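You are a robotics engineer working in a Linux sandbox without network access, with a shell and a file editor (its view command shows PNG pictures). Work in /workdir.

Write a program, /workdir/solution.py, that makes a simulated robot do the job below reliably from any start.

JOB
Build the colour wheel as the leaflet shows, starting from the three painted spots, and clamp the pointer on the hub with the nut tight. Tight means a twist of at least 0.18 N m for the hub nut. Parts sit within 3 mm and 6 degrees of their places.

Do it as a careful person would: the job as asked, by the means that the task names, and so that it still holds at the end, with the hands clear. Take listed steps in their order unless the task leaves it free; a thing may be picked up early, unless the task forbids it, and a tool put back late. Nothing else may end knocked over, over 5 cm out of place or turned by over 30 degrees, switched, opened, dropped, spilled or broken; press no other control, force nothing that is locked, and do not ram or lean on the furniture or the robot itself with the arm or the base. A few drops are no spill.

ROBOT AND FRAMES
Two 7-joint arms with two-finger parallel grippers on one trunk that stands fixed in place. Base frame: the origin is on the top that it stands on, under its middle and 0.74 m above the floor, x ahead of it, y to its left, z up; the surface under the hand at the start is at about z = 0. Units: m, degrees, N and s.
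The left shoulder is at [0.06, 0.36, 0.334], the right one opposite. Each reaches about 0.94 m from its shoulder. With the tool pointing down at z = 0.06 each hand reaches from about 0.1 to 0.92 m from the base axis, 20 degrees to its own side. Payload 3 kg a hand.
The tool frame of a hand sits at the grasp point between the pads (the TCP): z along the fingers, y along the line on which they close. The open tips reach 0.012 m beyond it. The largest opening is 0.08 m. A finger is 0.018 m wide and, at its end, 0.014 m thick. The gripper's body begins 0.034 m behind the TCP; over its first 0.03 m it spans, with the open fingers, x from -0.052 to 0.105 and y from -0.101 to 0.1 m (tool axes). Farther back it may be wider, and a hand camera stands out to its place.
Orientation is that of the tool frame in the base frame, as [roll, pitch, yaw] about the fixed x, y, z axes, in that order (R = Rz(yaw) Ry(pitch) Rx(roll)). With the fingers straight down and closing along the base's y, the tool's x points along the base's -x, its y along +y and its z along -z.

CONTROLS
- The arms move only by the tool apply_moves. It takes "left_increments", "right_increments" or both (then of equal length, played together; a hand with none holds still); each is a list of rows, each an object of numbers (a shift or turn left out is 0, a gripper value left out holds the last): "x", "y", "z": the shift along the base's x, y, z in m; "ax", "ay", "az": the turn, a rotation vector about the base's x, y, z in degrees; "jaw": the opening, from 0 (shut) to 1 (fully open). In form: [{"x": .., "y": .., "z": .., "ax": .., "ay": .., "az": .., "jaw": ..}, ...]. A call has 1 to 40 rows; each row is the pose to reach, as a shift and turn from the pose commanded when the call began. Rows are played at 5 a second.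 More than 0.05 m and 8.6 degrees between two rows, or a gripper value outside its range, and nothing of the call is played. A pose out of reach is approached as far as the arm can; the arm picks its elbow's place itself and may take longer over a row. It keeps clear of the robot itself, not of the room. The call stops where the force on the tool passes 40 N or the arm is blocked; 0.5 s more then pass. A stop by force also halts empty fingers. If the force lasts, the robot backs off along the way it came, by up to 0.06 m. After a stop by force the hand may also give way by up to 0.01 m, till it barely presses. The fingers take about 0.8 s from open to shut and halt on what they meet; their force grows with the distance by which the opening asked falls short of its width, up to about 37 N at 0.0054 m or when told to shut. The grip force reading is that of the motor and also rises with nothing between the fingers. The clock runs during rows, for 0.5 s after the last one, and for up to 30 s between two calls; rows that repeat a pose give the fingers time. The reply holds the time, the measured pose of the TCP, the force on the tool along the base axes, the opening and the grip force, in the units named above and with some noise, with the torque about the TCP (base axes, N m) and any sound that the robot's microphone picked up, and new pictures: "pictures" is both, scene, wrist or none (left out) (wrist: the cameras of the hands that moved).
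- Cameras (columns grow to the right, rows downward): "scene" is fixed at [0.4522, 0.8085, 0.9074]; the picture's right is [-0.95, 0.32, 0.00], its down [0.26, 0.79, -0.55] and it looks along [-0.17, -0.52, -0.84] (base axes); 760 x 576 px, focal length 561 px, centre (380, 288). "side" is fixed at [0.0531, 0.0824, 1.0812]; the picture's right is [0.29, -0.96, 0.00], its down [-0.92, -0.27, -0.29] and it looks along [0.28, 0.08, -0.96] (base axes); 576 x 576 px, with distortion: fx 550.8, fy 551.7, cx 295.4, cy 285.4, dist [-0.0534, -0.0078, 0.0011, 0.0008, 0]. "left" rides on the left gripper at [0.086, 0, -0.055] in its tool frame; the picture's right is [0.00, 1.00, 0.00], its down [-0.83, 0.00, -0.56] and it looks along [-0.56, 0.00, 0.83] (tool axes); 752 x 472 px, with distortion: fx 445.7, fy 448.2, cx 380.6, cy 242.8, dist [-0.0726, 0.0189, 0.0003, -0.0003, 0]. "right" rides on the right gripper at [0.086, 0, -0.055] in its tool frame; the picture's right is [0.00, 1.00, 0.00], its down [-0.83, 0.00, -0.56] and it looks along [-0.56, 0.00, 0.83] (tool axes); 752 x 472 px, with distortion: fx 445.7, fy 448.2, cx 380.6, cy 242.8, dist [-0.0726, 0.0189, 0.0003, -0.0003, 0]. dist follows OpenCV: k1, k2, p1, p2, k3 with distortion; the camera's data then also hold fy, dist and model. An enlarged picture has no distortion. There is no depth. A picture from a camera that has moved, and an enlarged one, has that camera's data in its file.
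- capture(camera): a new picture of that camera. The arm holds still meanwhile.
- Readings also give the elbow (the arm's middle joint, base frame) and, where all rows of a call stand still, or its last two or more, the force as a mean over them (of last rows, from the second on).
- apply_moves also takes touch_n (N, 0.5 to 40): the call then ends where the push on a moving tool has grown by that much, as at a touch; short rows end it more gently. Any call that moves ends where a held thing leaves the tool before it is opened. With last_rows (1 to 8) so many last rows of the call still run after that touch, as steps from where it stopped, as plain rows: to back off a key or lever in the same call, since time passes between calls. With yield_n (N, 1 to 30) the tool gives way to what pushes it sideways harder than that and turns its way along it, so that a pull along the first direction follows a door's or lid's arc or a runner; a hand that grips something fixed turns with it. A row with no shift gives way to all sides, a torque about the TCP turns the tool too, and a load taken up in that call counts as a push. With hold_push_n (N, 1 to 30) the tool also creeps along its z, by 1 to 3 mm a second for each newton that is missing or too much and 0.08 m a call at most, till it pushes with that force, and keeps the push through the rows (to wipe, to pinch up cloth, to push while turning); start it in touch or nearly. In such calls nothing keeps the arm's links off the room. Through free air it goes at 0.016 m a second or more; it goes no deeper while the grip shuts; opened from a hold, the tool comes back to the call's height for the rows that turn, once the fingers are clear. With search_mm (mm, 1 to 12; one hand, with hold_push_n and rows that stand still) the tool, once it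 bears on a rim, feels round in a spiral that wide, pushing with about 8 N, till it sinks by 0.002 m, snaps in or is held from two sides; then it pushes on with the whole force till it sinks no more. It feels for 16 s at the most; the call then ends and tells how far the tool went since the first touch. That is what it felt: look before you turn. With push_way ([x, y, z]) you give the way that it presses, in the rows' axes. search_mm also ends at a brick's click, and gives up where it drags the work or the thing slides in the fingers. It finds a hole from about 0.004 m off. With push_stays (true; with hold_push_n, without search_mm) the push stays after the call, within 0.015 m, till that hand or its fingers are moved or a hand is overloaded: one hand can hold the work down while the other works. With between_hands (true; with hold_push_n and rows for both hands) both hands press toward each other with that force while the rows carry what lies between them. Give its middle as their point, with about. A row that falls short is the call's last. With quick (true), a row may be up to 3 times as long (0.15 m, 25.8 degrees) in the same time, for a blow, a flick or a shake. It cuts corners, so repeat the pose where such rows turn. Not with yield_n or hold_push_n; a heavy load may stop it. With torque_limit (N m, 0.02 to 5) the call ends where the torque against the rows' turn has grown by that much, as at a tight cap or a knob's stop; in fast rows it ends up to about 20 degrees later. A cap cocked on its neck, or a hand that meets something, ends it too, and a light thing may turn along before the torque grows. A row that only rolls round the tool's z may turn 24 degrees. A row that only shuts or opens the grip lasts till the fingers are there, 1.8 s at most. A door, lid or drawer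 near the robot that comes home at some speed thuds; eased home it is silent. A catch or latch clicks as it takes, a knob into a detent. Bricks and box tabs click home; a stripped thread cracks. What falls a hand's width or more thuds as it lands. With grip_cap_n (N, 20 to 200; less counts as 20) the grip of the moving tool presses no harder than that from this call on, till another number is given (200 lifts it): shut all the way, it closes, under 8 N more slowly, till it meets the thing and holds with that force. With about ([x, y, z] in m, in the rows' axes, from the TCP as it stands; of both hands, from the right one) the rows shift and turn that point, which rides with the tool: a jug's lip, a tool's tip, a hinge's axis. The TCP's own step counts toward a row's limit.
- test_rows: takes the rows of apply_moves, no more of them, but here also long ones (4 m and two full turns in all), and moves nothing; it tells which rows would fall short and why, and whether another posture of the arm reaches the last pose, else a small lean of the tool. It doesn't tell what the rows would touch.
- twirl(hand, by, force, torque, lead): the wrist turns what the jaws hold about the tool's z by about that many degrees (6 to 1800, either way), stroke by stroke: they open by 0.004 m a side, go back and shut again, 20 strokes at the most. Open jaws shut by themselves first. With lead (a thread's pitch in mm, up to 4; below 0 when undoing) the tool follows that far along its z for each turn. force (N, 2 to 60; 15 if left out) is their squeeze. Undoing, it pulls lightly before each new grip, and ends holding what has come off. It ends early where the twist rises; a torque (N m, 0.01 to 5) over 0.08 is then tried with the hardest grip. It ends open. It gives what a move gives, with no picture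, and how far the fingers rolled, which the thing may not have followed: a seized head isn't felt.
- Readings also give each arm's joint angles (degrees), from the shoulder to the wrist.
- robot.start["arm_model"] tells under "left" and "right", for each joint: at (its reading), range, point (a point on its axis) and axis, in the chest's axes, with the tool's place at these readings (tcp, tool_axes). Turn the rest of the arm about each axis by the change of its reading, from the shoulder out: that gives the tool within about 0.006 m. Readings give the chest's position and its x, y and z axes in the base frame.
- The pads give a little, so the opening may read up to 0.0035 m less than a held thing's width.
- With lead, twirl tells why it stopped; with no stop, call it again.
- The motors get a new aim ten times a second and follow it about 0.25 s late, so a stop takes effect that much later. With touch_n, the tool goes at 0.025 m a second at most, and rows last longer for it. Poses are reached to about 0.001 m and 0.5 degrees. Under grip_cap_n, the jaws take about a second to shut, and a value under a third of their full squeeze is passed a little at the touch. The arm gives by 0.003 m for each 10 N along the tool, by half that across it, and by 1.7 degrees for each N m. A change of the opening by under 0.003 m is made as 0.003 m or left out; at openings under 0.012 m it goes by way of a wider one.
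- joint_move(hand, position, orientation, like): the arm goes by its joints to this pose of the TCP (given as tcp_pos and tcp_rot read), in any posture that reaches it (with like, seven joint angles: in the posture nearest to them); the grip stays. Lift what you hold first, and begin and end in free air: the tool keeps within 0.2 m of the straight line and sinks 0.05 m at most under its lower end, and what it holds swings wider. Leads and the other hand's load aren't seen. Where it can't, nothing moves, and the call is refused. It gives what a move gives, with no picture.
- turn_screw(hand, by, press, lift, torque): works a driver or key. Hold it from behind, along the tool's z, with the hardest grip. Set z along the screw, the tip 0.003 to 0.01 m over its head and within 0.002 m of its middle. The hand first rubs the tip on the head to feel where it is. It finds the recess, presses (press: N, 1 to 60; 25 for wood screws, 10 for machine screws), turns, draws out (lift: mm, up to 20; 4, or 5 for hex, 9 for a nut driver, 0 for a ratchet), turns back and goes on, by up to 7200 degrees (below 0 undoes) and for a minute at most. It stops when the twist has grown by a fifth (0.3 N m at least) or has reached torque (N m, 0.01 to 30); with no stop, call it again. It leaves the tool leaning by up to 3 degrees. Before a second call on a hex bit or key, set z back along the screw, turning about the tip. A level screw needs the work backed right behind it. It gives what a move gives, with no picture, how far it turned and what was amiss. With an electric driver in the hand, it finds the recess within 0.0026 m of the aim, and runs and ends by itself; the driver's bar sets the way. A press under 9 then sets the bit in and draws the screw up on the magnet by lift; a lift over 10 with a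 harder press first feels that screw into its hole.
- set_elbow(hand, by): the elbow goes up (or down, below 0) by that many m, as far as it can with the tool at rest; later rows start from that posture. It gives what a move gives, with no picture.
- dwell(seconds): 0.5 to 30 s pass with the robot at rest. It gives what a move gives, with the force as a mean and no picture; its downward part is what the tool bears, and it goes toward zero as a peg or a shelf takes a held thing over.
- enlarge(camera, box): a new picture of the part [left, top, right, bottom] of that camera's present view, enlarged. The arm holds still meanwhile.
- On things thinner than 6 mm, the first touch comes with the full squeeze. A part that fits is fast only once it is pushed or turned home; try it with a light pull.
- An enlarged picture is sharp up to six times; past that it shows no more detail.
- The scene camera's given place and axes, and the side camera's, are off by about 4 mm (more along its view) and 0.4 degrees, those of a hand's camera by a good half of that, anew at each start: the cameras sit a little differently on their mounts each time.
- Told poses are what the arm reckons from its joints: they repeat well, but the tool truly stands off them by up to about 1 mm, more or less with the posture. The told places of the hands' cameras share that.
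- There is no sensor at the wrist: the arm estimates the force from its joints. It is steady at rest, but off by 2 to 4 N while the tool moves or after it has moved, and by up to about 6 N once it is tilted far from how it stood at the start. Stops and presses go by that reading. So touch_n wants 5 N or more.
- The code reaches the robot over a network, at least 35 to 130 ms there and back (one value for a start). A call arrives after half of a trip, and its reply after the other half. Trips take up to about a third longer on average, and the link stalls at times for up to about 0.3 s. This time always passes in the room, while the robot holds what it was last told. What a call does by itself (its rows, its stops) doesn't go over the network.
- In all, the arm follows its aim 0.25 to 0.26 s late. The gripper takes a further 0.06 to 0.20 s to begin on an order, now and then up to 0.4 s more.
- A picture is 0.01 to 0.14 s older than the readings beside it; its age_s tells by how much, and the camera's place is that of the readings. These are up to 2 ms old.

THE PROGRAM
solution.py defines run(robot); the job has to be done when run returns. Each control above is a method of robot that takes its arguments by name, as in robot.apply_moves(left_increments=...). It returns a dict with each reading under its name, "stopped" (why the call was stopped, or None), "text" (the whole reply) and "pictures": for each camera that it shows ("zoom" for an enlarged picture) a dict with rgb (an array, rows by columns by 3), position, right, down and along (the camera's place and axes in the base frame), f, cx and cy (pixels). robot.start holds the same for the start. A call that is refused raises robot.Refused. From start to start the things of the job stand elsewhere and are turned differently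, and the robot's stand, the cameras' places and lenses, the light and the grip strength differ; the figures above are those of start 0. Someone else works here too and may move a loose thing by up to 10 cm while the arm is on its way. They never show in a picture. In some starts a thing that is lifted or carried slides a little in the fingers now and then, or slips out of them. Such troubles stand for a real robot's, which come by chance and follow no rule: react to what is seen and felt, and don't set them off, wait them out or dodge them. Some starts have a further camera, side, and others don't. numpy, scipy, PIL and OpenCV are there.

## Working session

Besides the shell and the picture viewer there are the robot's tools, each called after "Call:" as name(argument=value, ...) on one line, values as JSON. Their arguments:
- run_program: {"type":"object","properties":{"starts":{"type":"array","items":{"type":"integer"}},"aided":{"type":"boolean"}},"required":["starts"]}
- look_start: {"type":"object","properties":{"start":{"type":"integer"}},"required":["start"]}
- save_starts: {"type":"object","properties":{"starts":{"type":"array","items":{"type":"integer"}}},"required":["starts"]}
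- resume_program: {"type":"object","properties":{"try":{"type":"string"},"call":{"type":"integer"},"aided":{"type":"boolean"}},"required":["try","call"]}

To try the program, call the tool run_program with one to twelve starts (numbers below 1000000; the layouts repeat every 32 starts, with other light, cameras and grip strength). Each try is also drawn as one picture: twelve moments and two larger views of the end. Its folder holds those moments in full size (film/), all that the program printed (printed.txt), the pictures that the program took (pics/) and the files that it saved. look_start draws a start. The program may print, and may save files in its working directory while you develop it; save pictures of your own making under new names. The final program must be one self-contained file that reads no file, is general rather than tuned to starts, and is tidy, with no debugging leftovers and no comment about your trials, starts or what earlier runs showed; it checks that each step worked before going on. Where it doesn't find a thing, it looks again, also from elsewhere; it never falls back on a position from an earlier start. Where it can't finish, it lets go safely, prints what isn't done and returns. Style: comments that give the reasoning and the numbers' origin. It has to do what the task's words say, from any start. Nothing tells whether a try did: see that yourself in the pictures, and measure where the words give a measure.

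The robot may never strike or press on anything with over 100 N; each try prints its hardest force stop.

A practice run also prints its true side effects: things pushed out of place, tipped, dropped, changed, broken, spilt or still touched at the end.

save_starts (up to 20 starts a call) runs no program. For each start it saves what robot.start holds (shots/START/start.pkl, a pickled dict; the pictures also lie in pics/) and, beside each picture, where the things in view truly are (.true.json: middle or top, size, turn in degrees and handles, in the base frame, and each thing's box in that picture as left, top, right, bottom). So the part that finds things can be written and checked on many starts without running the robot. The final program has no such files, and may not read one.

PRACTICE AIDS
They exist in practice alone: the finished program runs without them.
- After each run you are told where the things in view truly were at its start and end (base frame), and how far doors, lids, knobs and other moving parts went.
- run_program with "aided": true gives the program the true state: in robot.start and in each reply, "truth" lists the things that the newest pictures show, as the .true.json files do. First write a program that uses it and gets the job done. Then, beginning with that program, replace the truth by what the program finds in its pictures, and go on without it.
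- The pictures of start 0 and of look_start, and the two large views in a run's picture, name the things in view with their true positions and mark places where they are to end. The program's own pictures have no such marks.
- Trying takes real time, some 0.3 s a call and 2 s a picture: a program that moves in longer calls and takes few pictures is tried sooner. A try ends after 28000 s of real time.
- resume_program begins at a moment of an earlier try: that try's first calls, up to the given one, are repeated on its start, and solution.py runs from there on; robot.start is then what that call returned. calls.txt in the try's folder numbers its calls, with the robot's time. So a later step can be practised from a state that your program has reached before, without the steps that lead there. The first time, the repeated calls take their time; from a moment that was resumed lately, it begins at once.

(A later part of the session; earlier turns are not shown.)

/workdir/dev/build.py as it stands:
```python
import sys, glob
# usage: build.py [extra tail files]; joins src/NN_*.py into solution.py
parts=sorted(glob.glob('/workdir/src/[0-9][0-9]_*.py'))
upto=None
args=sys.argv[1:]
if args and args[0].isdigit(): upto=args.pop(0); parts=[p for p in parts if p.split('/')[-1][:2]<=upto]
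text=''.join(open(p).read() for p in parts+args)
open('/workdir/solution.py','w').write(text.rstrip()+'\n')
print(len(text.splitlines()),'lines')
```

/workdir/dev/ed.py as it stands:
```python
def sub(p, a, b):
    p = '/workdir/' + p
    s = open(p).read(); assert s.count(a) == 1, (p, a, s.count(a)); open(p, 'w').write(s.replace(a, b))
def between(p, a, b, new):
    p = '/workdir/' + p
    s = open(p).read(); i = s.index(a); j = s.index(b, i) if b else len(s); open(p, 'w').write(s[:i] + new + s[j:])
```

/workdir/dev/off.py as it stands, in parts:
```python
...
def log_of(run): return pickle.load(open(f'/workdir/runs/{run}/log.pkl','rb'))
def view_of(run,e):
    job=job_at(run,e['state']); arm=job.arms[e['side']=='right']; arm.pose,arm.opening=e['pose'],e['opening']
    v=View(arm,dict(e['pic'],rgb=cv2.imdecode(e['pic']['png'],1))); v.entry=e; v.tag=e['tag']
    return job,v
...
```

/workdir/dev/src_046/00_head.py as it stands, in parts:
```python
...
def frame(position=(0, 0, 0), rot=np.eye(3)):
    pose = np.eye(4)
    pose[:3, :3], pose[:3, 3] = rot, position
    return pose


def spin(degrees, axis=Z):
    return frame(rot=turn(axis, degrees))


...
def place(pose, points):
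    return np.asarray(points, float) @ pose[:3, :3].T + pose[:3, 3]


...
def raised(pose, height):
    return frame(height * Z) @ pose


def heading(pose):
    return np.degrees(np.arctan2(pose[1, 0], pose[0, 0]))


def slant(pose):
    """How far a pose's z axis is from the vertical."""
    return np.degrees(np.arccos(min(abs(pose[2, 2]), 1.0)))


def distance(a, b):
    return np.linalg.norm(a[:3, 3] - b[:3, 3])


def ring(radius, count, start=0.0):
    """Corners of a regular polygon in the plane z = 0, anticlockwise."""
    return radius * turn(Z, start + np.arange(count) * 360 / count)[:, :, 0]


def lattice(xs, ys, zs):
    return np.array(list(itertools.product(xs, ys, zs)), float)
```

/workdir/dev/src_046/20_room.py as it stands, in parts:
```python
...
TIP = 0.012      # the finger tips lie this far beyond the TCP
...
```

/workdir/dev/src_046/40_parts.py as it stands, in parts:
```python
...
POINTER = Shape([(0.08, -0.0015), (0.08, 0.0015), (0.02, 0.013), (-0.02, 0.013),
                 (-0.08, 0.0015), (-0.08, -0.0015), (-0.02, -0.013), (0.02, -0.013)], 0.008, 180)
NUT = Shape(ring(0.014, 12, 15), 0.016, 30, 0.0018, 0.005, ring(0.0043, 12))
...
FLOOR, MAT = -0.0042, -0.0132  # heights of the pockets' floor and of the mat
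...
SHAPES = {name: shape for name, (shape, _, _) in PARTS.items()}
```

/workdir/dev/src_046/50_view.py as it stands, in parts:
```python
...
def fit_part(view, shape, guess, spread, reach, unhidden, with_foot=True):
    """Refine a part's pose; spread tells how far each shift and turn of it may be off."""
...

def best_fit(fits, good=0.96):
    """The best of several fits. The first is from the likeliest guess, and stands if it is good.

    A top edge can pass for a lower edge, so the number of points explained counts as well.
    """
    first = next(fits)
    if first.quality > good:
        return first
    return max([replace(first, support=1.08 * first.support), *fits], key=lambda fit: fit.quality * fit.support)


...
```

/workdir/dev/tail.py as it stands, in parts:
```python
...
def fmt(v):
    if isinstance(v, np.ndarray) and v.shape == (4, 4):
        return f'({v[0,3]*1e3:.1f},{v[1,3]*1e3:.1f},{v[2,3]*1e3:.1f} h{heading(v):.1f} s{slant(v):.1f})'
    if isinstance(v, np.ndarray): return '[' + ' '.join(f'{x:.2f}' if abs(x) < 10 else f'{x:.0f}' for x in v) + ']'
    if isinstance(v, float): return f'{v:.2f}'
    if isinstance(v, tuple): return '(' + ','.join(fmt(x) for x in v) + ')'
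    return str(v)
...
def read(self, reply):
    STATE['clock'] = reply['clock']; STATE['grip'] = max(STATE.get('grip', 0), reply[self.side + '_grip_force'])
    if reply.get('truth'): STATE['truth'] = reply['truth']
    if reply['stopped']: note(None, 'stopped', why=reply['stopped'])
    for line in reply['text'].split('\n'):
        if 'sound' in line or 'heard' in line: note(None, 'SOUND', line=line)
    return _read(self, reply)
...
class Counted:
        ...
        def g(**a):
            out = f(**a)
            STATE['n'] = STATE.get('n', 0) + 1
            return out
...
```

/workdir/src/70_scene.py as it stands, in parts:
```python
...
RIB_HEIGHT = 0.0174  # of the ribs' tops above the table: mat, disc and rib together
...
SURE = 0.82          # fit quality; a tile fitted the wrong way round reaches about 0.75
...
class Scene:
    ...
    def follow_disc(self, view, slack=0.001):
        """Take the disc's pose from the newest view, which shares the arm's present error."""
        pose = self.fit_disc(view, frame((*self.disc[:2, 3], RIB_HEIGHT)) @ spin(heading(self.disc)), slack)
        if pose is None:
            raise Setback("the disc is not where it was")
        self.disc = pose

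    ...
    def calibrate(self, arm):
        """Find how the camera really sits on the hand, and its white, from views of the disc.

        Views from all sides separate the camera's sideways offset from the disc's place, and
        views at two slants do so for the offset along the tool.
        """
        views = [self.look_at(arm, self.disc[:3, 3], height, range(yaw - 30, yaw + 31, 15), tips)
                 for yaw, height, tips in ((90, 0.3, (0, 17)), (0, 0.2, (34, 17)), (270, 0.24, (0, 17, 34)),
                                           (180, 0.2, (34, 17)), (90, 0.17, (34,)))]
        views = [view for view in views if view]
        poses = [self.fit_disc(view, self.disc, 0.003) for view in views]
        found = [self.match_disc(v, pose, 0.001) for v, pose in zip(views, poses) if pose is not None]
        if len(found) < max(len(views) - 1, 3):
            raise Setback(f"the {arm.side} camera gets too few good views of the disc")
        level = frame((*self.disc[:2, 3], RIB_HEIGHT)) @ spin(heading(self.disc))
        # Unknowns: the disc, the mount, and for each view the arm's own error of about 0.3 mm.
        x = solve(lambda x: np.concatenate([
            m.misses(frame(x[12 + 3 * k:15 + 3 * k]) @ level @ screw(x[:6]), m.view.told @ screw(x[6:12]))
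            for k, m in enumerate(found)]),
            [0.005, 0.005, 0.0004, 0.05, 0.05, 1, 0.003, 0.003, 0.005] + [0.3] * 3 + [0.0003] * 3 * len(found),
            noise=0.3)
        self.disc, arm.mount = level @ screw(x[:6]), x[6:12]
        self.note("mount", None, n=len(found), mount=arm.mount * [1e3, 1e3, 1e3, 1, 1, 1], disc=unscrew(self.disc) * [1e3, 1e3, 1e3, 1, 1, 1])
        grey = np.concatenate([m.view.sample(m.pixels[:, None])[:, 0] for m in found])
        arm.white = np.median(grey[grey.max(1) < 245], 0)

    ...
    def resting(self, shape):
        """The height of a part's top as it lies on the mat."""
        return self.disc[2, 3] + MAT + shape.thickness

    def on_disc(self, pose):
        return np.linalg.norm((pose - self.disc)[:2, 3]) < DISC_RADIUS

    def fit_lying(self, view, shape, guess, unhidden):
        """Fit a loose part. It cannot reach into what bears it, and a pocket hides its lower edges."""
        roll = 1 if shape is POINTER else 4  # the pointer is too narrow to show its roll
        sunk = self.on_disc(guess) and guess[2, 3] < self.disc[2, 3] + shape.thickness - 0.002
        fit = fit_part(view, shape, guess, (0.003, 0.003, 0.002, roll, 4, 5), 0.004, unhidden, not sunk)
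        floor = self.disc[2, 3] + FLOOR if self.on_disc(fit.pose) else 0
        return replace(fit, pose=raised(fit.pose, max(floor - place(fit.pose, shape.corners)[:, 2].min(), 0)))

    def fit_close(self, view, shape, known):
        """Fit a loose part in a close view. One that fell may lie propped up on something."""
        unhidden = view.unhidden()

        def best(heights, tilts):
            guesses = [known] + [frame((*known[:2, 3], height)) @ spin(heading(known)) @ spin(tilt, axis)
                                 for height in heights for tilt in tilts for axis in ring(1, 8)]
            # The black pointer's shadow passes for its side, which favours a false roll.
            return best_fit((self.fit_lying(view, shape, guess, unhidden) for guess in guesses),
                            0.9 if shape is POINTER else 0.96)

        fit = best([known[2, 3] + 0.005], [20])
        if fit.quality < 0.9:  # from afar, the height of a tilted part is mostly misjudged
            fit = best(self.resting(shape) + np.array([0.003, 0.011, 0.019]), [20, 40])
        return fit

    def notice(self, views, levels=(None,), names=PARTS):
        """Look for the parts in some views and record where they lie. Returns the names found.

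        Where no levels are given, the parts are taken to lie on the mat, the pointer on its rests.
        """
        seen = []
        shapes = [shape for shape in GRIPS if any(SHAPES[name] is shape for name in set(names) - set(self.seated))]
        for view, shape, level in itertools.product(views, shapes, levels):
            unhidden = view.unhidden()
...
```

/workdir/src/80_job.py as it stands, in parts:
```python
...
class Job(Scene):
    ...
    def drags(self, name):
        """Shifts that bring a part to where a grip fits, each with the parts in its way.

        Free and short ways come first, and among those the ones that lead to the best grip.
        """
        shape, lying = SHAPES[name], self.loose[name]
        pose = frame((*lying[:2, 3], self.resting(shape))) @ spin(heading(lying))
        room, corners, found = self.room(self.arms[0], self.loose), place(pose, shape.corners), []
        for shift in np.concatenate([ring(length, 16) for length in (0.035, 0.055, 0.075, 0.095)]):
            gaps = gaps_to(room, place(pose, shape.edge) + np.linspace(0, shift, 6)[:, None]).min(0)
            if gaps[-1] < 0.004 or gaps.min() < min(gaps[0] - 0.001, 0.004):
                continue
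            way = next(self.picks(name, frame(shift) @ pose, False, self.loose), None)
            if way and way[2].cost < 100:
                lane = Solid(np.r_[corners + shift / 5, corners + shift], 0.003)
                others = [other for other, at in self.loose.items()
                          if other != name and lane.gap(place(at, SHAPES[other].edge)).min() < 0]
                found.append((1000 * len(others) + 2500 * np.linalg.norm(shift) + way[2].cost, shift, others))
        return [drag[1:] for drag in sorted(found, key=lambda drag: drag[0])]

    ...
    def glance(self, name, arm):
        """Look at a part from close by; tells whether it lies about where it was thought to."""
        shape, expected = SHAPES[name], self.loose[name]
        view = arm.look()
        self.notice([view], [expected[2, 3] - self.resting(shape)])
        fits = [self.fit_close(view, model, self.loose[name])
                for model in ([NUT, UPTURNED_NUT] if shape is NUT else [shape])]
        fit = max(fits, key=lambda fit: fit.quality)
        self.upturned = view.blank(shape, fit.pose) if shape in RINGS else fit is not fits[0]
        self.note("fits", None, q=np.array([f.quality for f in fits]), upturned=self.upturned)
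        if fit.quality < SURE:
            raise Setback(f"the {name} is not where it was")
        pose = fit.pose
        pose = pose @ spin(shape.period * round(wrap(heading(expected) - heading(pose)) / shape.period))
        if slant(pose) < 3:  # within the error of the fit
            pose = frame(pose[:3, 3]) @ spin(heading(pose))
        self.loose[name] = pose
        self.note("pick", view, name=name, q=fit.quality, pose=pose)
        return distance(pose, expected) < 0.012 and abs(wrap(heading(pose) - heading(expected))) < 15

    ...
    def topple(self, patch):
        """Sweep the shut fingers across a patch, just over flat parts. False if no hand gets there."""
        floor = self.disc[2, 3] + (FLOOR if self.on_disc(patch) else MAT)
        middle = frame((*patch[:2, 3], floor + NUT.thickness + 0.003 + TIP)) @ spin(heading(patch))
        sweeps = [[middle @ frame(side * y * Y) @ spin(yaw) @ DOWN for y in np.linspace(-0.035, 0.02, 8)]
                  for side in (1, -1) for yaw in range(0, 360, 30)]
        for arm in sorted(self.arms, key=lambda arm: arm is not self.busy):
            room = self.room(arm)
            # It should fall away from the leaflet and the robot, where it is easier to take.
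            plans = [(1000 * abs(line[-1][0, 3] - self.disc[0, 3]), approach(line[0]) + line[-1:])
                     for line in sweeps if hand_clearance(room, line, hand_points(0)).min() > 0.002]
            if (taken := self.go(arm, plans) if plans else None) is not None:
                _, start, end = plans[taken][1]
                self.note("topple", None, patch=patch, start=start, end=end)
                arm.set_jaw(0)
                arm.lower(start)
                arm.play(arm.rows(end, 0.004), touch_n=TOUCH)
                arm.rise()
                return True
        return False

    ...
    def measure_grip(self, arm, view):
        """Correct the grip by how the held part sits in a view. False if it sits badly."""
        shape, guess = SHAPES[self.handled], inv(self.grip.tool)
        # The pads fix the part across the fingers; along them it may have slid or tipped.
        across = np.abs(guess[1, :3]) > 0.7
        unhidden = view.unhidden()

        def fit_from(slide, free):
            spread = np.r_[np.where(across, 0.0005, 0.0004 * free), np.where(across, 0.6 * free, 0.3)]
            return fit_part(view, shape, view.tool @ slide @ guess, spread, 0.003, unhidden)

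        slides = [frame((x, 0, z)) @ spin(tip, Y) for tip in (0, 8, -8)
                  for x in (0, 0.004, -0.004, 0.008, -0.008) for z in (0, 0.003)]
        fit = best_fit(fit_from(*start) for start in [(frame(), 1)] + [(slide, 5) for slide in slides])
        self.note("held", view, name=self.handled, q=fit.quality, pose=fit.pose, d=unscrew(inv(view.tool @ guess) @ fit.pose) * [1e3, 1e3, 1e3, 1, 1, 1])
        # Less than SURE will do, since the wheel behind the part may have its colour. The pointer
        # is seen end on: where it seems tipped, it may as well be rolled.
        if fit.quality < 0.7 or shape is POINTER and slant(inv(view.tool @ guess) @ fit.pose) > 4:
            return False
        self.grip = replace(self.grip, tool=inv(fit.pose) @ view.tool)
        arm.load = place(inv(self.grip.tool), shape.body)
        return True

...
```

View /workdir/dev/o.png

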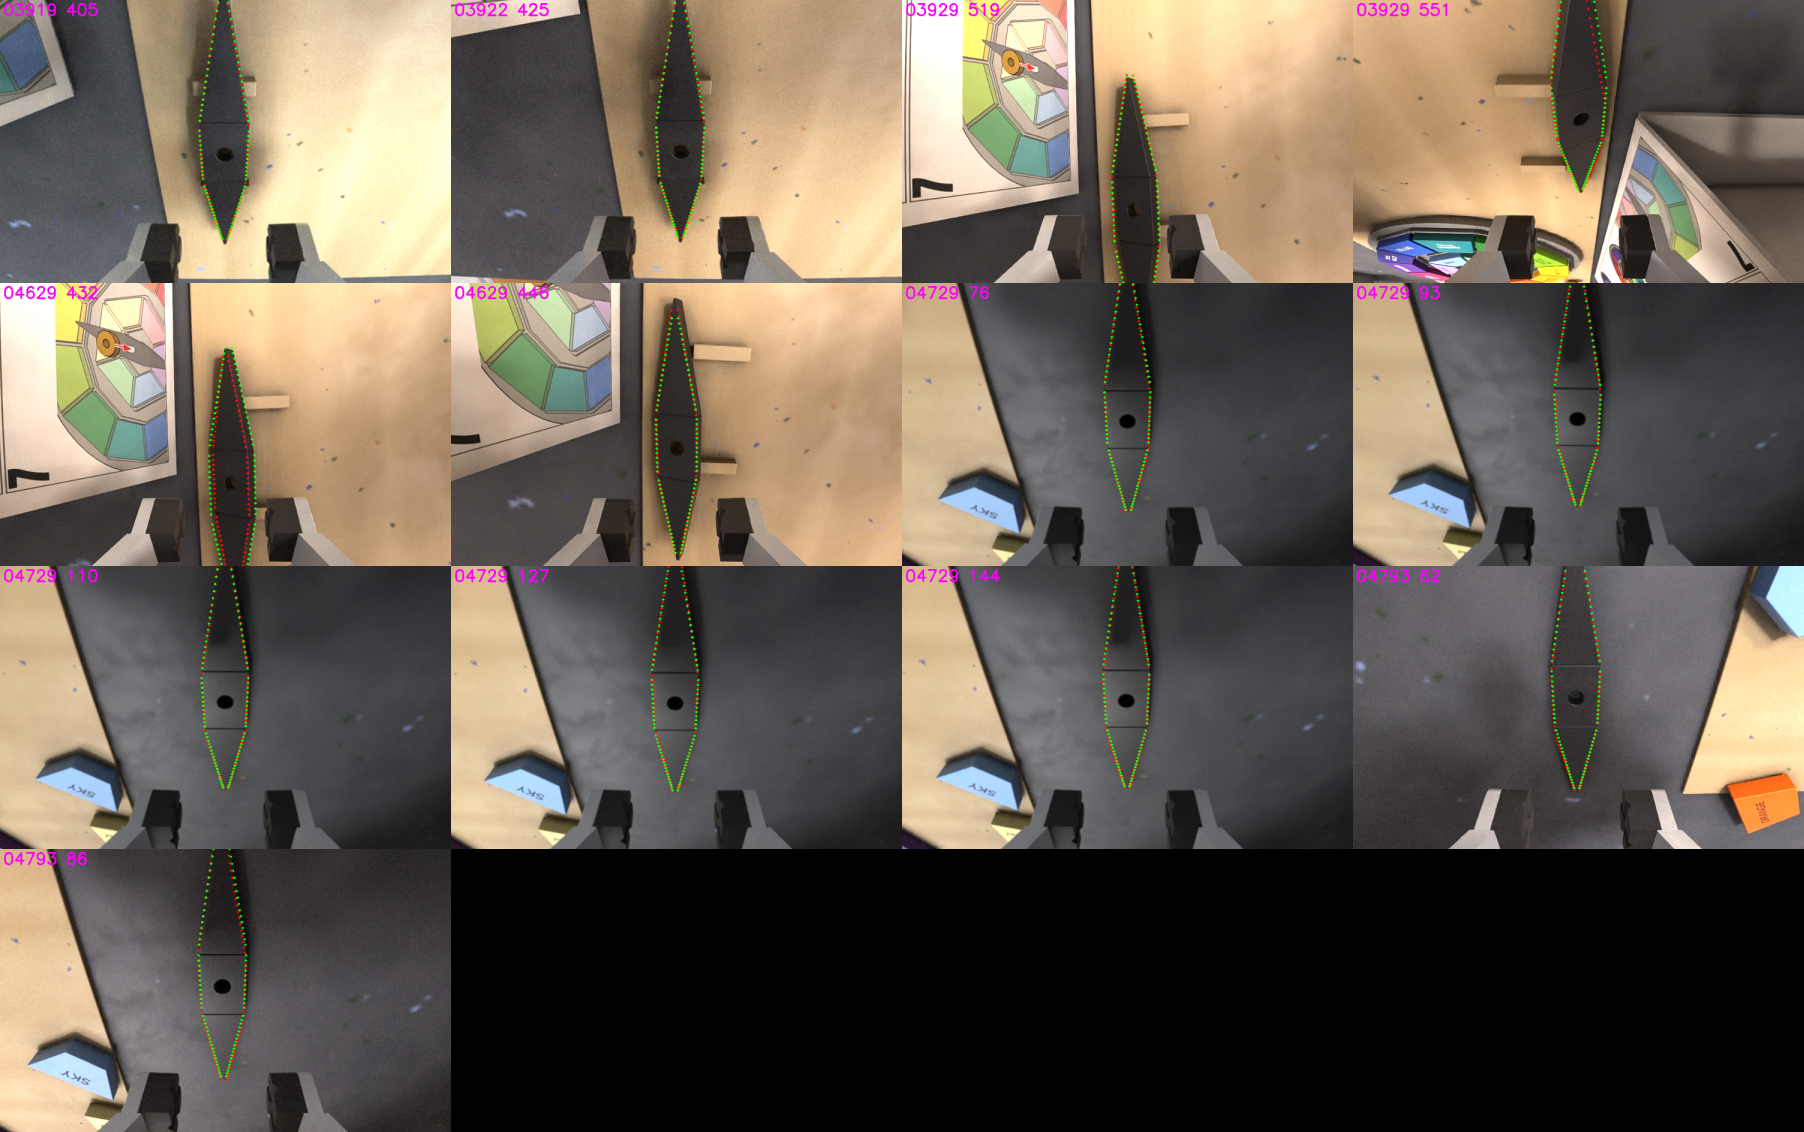

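```bash
cd /workdir && cat > dev/e1.py <<'E'
exec(open('dev/ed.py').read())
sub('src/50_view.py','''def best_fit(fits, good=0.96):
    """The best of several fits. The first is from the likeliest guess, and stands if it is good.
''','''def best_fit(fits, favour=1.08):
    """The best of several fits. The first is from the likeliest guess, so it is favoured.
''')
sub('src/50_view.py','''    if first.quality > good:''','''    if first.quality > 0.96:''')
sub('src/50_view.py','''support=1.08 * first.support''','''support=favour * first.support''')
sub('src/70_scene.py','''        roll = 1 if shape is POINTER else 4''','''        roll = 0.2 if shape is POINTER else 4''')
between('src/70_scene.py','''        unhidden = view.unhidden()

        def best(heights''','''        fit = best([known''','''        # The black pointer's shadow may pass for its side and suggest a roll. A real roll shows
        # a whole further edge, so the pointer counts as level unless that is far worse.
        first, favour = (levelled(known), 1.3) if shape is POINTER else (known, 1.08)
        unhidden = view.unhidden()

        def best(heights, tilts):
            guesses = [first] + [levelled(known, height) @ spin(tilt, axis)
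                                 for height in heights for tilt in tilts for axis in ring(1, 8)]
            return best_fit((self.fit_lying(view, shape, guess, unhidden) for guess in guesses), favour)

''')
sub('src/00_head.py','''def slant(pose):''','''def levelled(pose, height=None):
    """The level pose with the same place and heading, at the same or another height."""
    return frame((*pose[:2, 3], pose[2, 3] if height is None else height)) @ spin(heading(pose))


def slant(pose):''')
sub('src/70_scene.py','''frame((*self.disc[:2, 3], RIB_HEIGHT)) @ spin(heading(self.disc)), slack)''','''levelled(self.disc, RIB_HEIGHT), slack)''')
sub('src/70_scene.py','''level = frame((*self.disc[:2, 3], RIB_HEIGHT)) @ spin(heading(self.disc))''','''level = levelled(self.disc, RIB_HEIGHT)''')
sub('src/80_job.py','''        shape, lying = SHAPES[name], self.loose[name]
        pose = frame((*lying[:2, 3], self.resting(shape))) @ spin(heading(lying))
''','''        shape = SHAPES[name]
        pose = levelled(self.loose[name], self.resting(shape))
''')
sub('src/80_job.py','''pose = frame(pose[:3, 3]) @ spin(heading(pose))''','''pose = levelled(pose)''')
sub('src/80_job.py','''middle = frame((*patch[:2, 3], floor + NUT.thickness + 0.003 + TIP)) @ spin(heading(patch))''','''middle = levelled(patch, floor + NUT.thickness + 0.003 + TIP)''')
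E
python3 dev/e1.py; cat > dev/t39.py <<'E'
exec(open('dev/off.py').read())
n=0
for run in sorted(os.listdir('runs')):
    if run[:3] not in ('039','040','042','045','046','047'): continue
    if not os.path.exists(f'runs/{run}/log.pkl'): continue
    for e in log_of(run):
        for what,k in e.get('notes',[]):
            if what=='pick' and k['name']=='pointer':
                e['state']['grip']=None; e['state'].setdefault('upturned',False)
                job,v=view_of(run,e); p=k['pose']; v.arm.look=lambda: v; n+=1
                try: job.glance('pointer',v.arm); g=job.loose['pointer']
                except Setback as s: print(run,e['tag'],fmt(p),'FAIL'); continue
                if slant(g)>0.1 or slant(p)>3 or distance(g,p)>0.0012: print(run,e['tag'],fmt(p),'q %.2f'%k['q'],'->',fmt(g),'roll %.0f'%np.degrees(np.arcsin(g[2,1])),flush=True)
print(n)
E
time python3 dev/t39.py
```

```text
039_start16 410 (459.3,508.3,17.9 h69.0 s4.9) q 1.00 -> (459.3,508.3,17.9 h69.0 s4.8) roll 0
039_start19 405 (440.7,564.4,20.8 h91.8 s9.4) q 0.99 -> (440.4,564.1,20.0 h91.9 s0.0) roll 0
039_start22 425 (475.3,531.8,20.6 h90.1 s9.4) q 1.00 -> (475.1,531.5,19.6 h90.1 s0.0) roll 0
039_start29 519 (495.4,494.9,31.7 h89.9 s16.4) FAIL
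039_start29 551 (500.2,501.2,22.3 h90.7 s15.5) q 0.88 -> (500.2,501.2,21.9 h90.6 s14.8) roll -14
042_start6 419 (444.2,584.9,18.6 h125.9 s4.9) q 0.99 -> (444.2,584.9,18.6 h125.9 s4.9) roll 0
042_start6 492 (407.2,59.7,12.0 h0.6 s6.0) q 1.00 -> (407.2,59.8,12.3 h0.5 s0.0) roll 0
046_start29 432 (497.8,494.1,17.8 h90.0 s33.5) FAIL
046_start29 446 (498.3,501.7,18.1 h93.0 s25.1) q 1.00 -> (498.1,502.1,17.2 h93.0 s20.9) roll 21
046_start29 474 (496.3,504.4,18.6 h93.2 s3.9) q 0.91 -> (496.3,504.4,19.3 h93.3 s3.5) roll 0
047_start29 40 (475.3,481.6,21.8 h89.5 s3.7) q 0.96 -> (475.4,482.0,20.6 h89.6 s0.0) roll 0
047_start29 60 (432.5,-319.8,14.1 h-0.2 s4.2) q 0.92 -> (435.6,-319.1,11.6 h-0.3 s14.1) roll -14
047_start29 76 (439.5,-319.1,11.1 h0.1 s14.1) q 0.91 -> (439.4,-319.4,12.7 h0.2 s3.4) roll -0
047_start29 93 (440.3,-319.4,11.9 h-0.0 s17.8) q 0.91 -> (437.9,-319.6,9.8 h0.2 s0.0) roll 0
047_start29 110 (439.9,-320.5,11.6 h0.2 s15.2) q 0.92 -> (439.0,-320.2,10.1 h0.1 s0.0) roll 0
047_start29 127 (440.8,-320.1,12.6 h-0.2 s16.3) q 0.90 -> (435.9,-320.9,12.6 h-0.2 s14.5) roll 14
047_start29 144 (439.4,-321.3,11.4 h0.2 s14.9) q 0.92 -> (439.2,-320.8,8.8 h0.1 s0.0) roll 0
047_start93 62 (430.3,-322.2,13.5 h-0.2 s15.0) q 0.91 -> (430.1,-322.2,11.7 h-0.1 s14.2) roll -14
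047_start93 86 (434.1,-318.9,10.2 h0.1 s8.9) q 0.94 -> (437.4,-318.9,13.9 h-0.4 s19.9) roll -20
86
real	1m11.160s
user	1m10.167s
sys	0m0.827s
```

```bash
cd /workdir && cat > dev/e1.py <<'E'
exec(open('dev/ed.py').read())
sub('src/50_view.py','''def best_fit(fits, favour=1.08):
    """The best of several fits. The first is from the likeliest guess, so it is favoured.
''','''def best_fit(fits):
    """The best of several fits. The first is from the likeliest guess, and stands if it is good.
''')
sub('src/50_view.py','''support=favour * first.support''','''support=1.08 * first.support''')
between('src/70_scene.py','''    def fit_lying(''','''    def notice(''','''    def fit_lying(self, view, shape, guess, unhidden, may_roll=True):
        """Fit a loose part. It cannot reach into what bears it, and a pocket hides its lower edges."""
        roll = 0.05 if not may_roll else 1 if shape is POINTER else 4  # the narrow pointer hardly shows it
        sunk = self.on_disc(guess) and guess[2, 3] < self.disc[2, 3] + shape.thickness - 0.002
        fit = fit_part(view, shape, guess, (0.003, 0.003, 0.002, roll, 4, 5), 0.004, unhidden, not sunk)
        floor = self.disc[2, 3] + FLOOR if self.on_disc(fit.pose) else 0
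        return replace(fit, pose=raised(fit.pose, max(floor - place(fit.pose, shape.corners)[:, 2].min(), 0)))

    def fit_close(self, view, shape, known):
        """Fit a loose part in a close view. One that fell may lie propped up on something."""
        unhidden = view.unhidden()

        def best(heights, tilts):
            guesses = [known] + [levelled(known, height) @ spin(tilt, axis)
                                 for height in heights for tilt in tilts for axis in ring(1, 8)]
            return best_fit(self.fit_lying(view, shape, guess, unhidden) for guess in guesses)

        fit = best([known[2, 3] + 0.005], [20])
        if fit.quality < 0.9:  # from afar, the height of a tilted part is mostly misjudged
            fit = best(self.resting(shape) + np.array([0.003, 0.011, 0.019]), [20, 40])
        if shape is POINTER:
            # Its shadow may pass for its side and suggest a roll. A real roll shows a whole further edge.
            flat = best_fit(self.fit_lying(view, shape, levelled(fit.pose) @ frame(shift), unhidden, False)
                            for shift in lattice([0], (0, -0.002, 0.002), (0, -0.004, 0.004)))
            if flat.quality > SURE and 1.3 * flat.support > fit.support:
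                return flat
        return fit

''')
E
python3 dev/e1.py; time python3 dev/t39.py
```

```text
039_start16 410 (459.3,508.3,17.9 h69.0 s4.9) q 1.00 -> (459.3,508.3,17.9 h69.0 s4.8) roll 0
039_start19 405 (440.7,564.4,20.8 h91.8 s9.4) q 0.99 -> (440.4,564.1,20.0 h91.9 s0.0) roll 0
039_start22 425 (475.3,531.8,20.6 h90.1 s9.4) q 1.00 -> (475.1,531.5,19.7 h90.1 s0.0) roll 0
039_start29 519 (495.4,494.9,31.7 h89.9 s16.4) q 0.84 -> (497.7,499.7,18.2 h90.1 s34.8) roll 35
039_start29 551 (500.2,501.2,22.3 h90.7 s15.5) q 0.88 -> (502.1,499.7,17.8 h89.8 s21.4) roll 21
042_start6 419 (444.2,584.9,18.6 h125.9 s4.9) q 0.99 -> (444.2,584.9,18.6 h125.9 s4.9) roll 0
042_start6 492 (407.2,59.7,12.0 h0.6 s6.0) q 1.00 -> (407.2,59.8,12.0 h0.5 s0.0) roll 0
046_start29 432 (497.8,494.1,17.8 h90.0 s33.5) q 0.96 -> (497.8,494.1,17.8 h90.0 s33.5) roll 34
046_start29 446 (498.3,501.7,18.1 h93.0 s25.1) q 1.00 -> (498.3,501.7,18.1 h93.0 s25.1) roll 25
046_start29 474 (496.3,504.4,18.6 h93.2 s3.9) q 0.91 -> (496.3,504.3,18.0 h93.3 s0.0) roll 0
047_start29 40 (475.3,481.6,21.8 h89.5 s3.7) q 0.96 -> (475.4,482.0,20.6 h89.6 s0.0) roll 0
047_start29 60 (432.5,-319.8,14.1 h-0.2 s4.2) q 0.92 -> (432.5,-319.7,12.8 h-0.1 s0.0) roll 0
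047_start29 76 (439.5,-319.1,11.1 h0.1 s14.1) q 0.91 -> (439.4,-319.4,12.4 h0.2 s3.2) roll 0
047_start29 93 (440.3,-319.4,11.9 h-0.0 s17.8) q 0.91 -> (437.7,-319.6,10.6 h0.3 s0.0) roll 0
047_start29 110 (439.9,-320.5,11.6 h0.2 s15.2) q 0.92 -> (438.9,-320.2,8.9 h0.1 s0.0) roll 0
047_start29 127 (440.8,-320.1,12.6 h-0.2 s16.3) q 0.90 -> (438.8,-320.2,10.0 h0.1 s0.0) roll 0
047_start29 144 (439.4,-321.3,11.4 h0.2 s14.9) q 0.92 -> (439.2,-320.9,10.2 h0.1 s0.0) roll 0
047_start93 62 (430.3,-322.2,13.5 h-0.2 s15.0) q 0.91 -> (430.7,-322.6,9.2 h-0.3 s0.0) roll 0
047_start93 86 (434.1,-318.9,10.2 h0.1 s8.9) q 0.94 -> (436.0,-319.2,11.4 h-0.1 s0.0) roll 0
86
real	1m19.218s
user	1m17.235s
sys	0m1.087s
```

```bash
cd /workdir && python3 dev/build.py dev/tail.py && wc -l solution.py src/*.py && cat dev/tail.py && cat dev/s.sh
```

```text
2111 lines
  2111 solution.py
   116 src/00_head.py
    79 src/10_kin.py
    78 src/20_room.py
   217 src/30_arm.py
    88 src/40_parts.py
   296 src/50_view.py
    70 src/60_grips.py
   377 src/70_scene.py
   708 src/80_job.py
  4140 total


# ---- development only
import pickle, time, traceback, os, copy
np.set_printoptions(precision=2, suppress=True, linewidth=200)
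LOG, NOTES, STATE, STATES = [], open('notes.txt', 'w'), {}, {}
def fmt(v):
    if isinstance(v, np.ndarray) and v.shape == (4, 4):
        return f'({v[0,3]*1e3:.1f},{v[1,3]*1e3:.1f},{v[2,3]*1e3:.1f} h{heading(v):.1f} s{slant(v):.1f})'
    if isinstance(v, np.ndarray): return '[' + ' '.join(f'{x:.2f}' if abs(x) < 10 else f'{x:.0f}' for x in v) + ']'
    if isinstance(v, float): return f'{v:.2f}'
    if isinstance(v, tuple): return '(' + ','.join(fmt(x) for x in v) + ')'
    return str(v)
def snapshot(job):
    d = {k: copy.deepcopy(getattr(job, k)) for k in ('disc', 'leaflet', 'places', 'loose', 'seated', 'home', 'handled', 'upturned', 'tight', 'most', 'idle')}
    d['grip'] = job.grip and dict(vars(job.grip)); d['busy'] = job.busy and job.busy.side
    d['arms'] = [{k: getattr(a, k) for k in ('mount', 'white', 'load', 'rest', 'q', 'pose', 'opening')} for a in job.arms]
    return d
def restore(job, d):
    for k, v in d.items():
        if k == 'arms':
            for a, s in zip(job.arms, v):
                for kk in ('mount', 'white', 'load', 'rest'): setattr(a, kk, s[kk])
        elif k == 'grip': job.grip = v and Grip(**{'carried': v['tool'], **v})
        elif k == 'busy': job.busy = next((a for a in job.arms if a.side == v), None)
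        else: setattr(job, k, v)
def note(self, what, view=None, **k):
    extra = ''
    if what == 'state': STATES[STATE.get('n', 0)] = snapshot(self)
    if k.get('pose') is not None and 'name' in k and STATE.get('truth'):
        n = k['name'].replace('-', ' '); sh = PARTS[k['name']][0]
        for t in STATE['truth']:
            if t['name'] in (n + ' hue tile', n + ' tint tile', n, 'wheel ' + n):
                extra = f" TRUE err {fmt((place(k['pose'], -sh.thickness / 2 * Z) - t['centre']) * 1e3)} yaw {wrap(heading(k['pose']) - t['yaw'] - 90, min(sh.period,360)):.1f} tilt {t['tilt']}"
    NOTES.write(f"{STATE.get('n',0)} {STATE.get('clock',0):.0f}s c{time.process_time():.0f} {what} " + ' '.join(f'{a}={fmt(b)}' for a, b in k.items()) + extra + '\n'); NOTES.flush()
    if view is not None and hasattr(view, 'entry'): view.entry.setdefault('notes', []).append((what, k))
Scene.note = Arm.note = note
_read, _init = Arm.read, View.__init__
def read(self, reply):
    STATE['clock'] = reply['clock']; STATE['grip'] = max(STATE.get('grip', 0), reply[self.side + '_grip_force'])
    if reply.get('truth'): STATE['truth'] = reply['truth']
    if reply['stopped']: note(None, 'stopped', why=reply['stopped'])
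    for line in reply['text'].split('\n'):
        if 'sound' in line or 'heard' in line: note(None, 'SOUND', line=line)
    return _read(self, reply)
def init(self, arm, picture):
    _init(self, arm, picture); job = STATE.get('job')
    pic = {k: v for k, v in picture.items() if k != 'rgb'} | {'png': cv2.imencode('.png', picture['rgb'], [cv2.IMWRITE_PNG_COMPRESSION, 1])[1]}
    self.entry = dict(tag=str(STATE.get('n')), side=arm.side, pose=arm.pose, opening=arm.opening, q=arm.q, truth=STATE.get('truth'), pic=pic, state=snapshot(job))
    LOG.append(self.entry)
Arm.read, View.__init__ = read, init
class Counted:
    def __init__(s, r): s._r = r
    def __getattr__(s, k):
        f = getattr(s._r, k)
        if k in ('start', 'Refused'): return f
        def g(**a):
            out = f(**a)
            STATE['n'] = STATE.get('n', 0) + 1
            return out
        return g
def run(robot):
    t = time.time(); job = STATE['job'] = Job(Counted(robot))
    pickle.dump({k: v for k, v in robot.start.items() if k != 'pictures'}, open('start.pkl', 'wb'))
    try:
        if robot.start['clock'] > 0:
            folder, call = open('/workdir/dev/resume.txt').read().split()
            restore(job, pickle.load(open(f'/workdir/runs/{folder}/states.pkl', 'rb'))[int(call)]); STATE['n'] = int(call)
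            resume(job)
        else:
            work(job)
    except (Stuck, Setback) as e:
        print('STUCK', e, [n for n in PARTS if n not in job.seated])
    except Exception:
        traceback.print_exc(limit=-2)
    try:
        job.wind_up()
    finally:
        pickle.dump(LOG, open('log.pkl', 'wb')); pickle.dump(STATES, open('states.pkl', 'wb'))
        print('real', round(time.time() - t), 'cpu', round(time.process_time()), 'pictures', len(LOG), 'seated', len(job.seated), 'tight', job.tight, 'grip', STATE.get('grip'))
def work(job): job.build()
def resume(job): job.go_on()
# summary of runs: dev/s.sh 036
for d in runs/$1_start*; do f=$d/notes.txt; echo -n "== $d: "; for k in stroke SETBACK refusal SOUND put drag turned searched; do echo -n "$k $(grep -c " $k " $f) "; done; echo; grep -E " (SETBACK|SOUND) " $f | cut -c1-140 | head -${2:-6}; done
```

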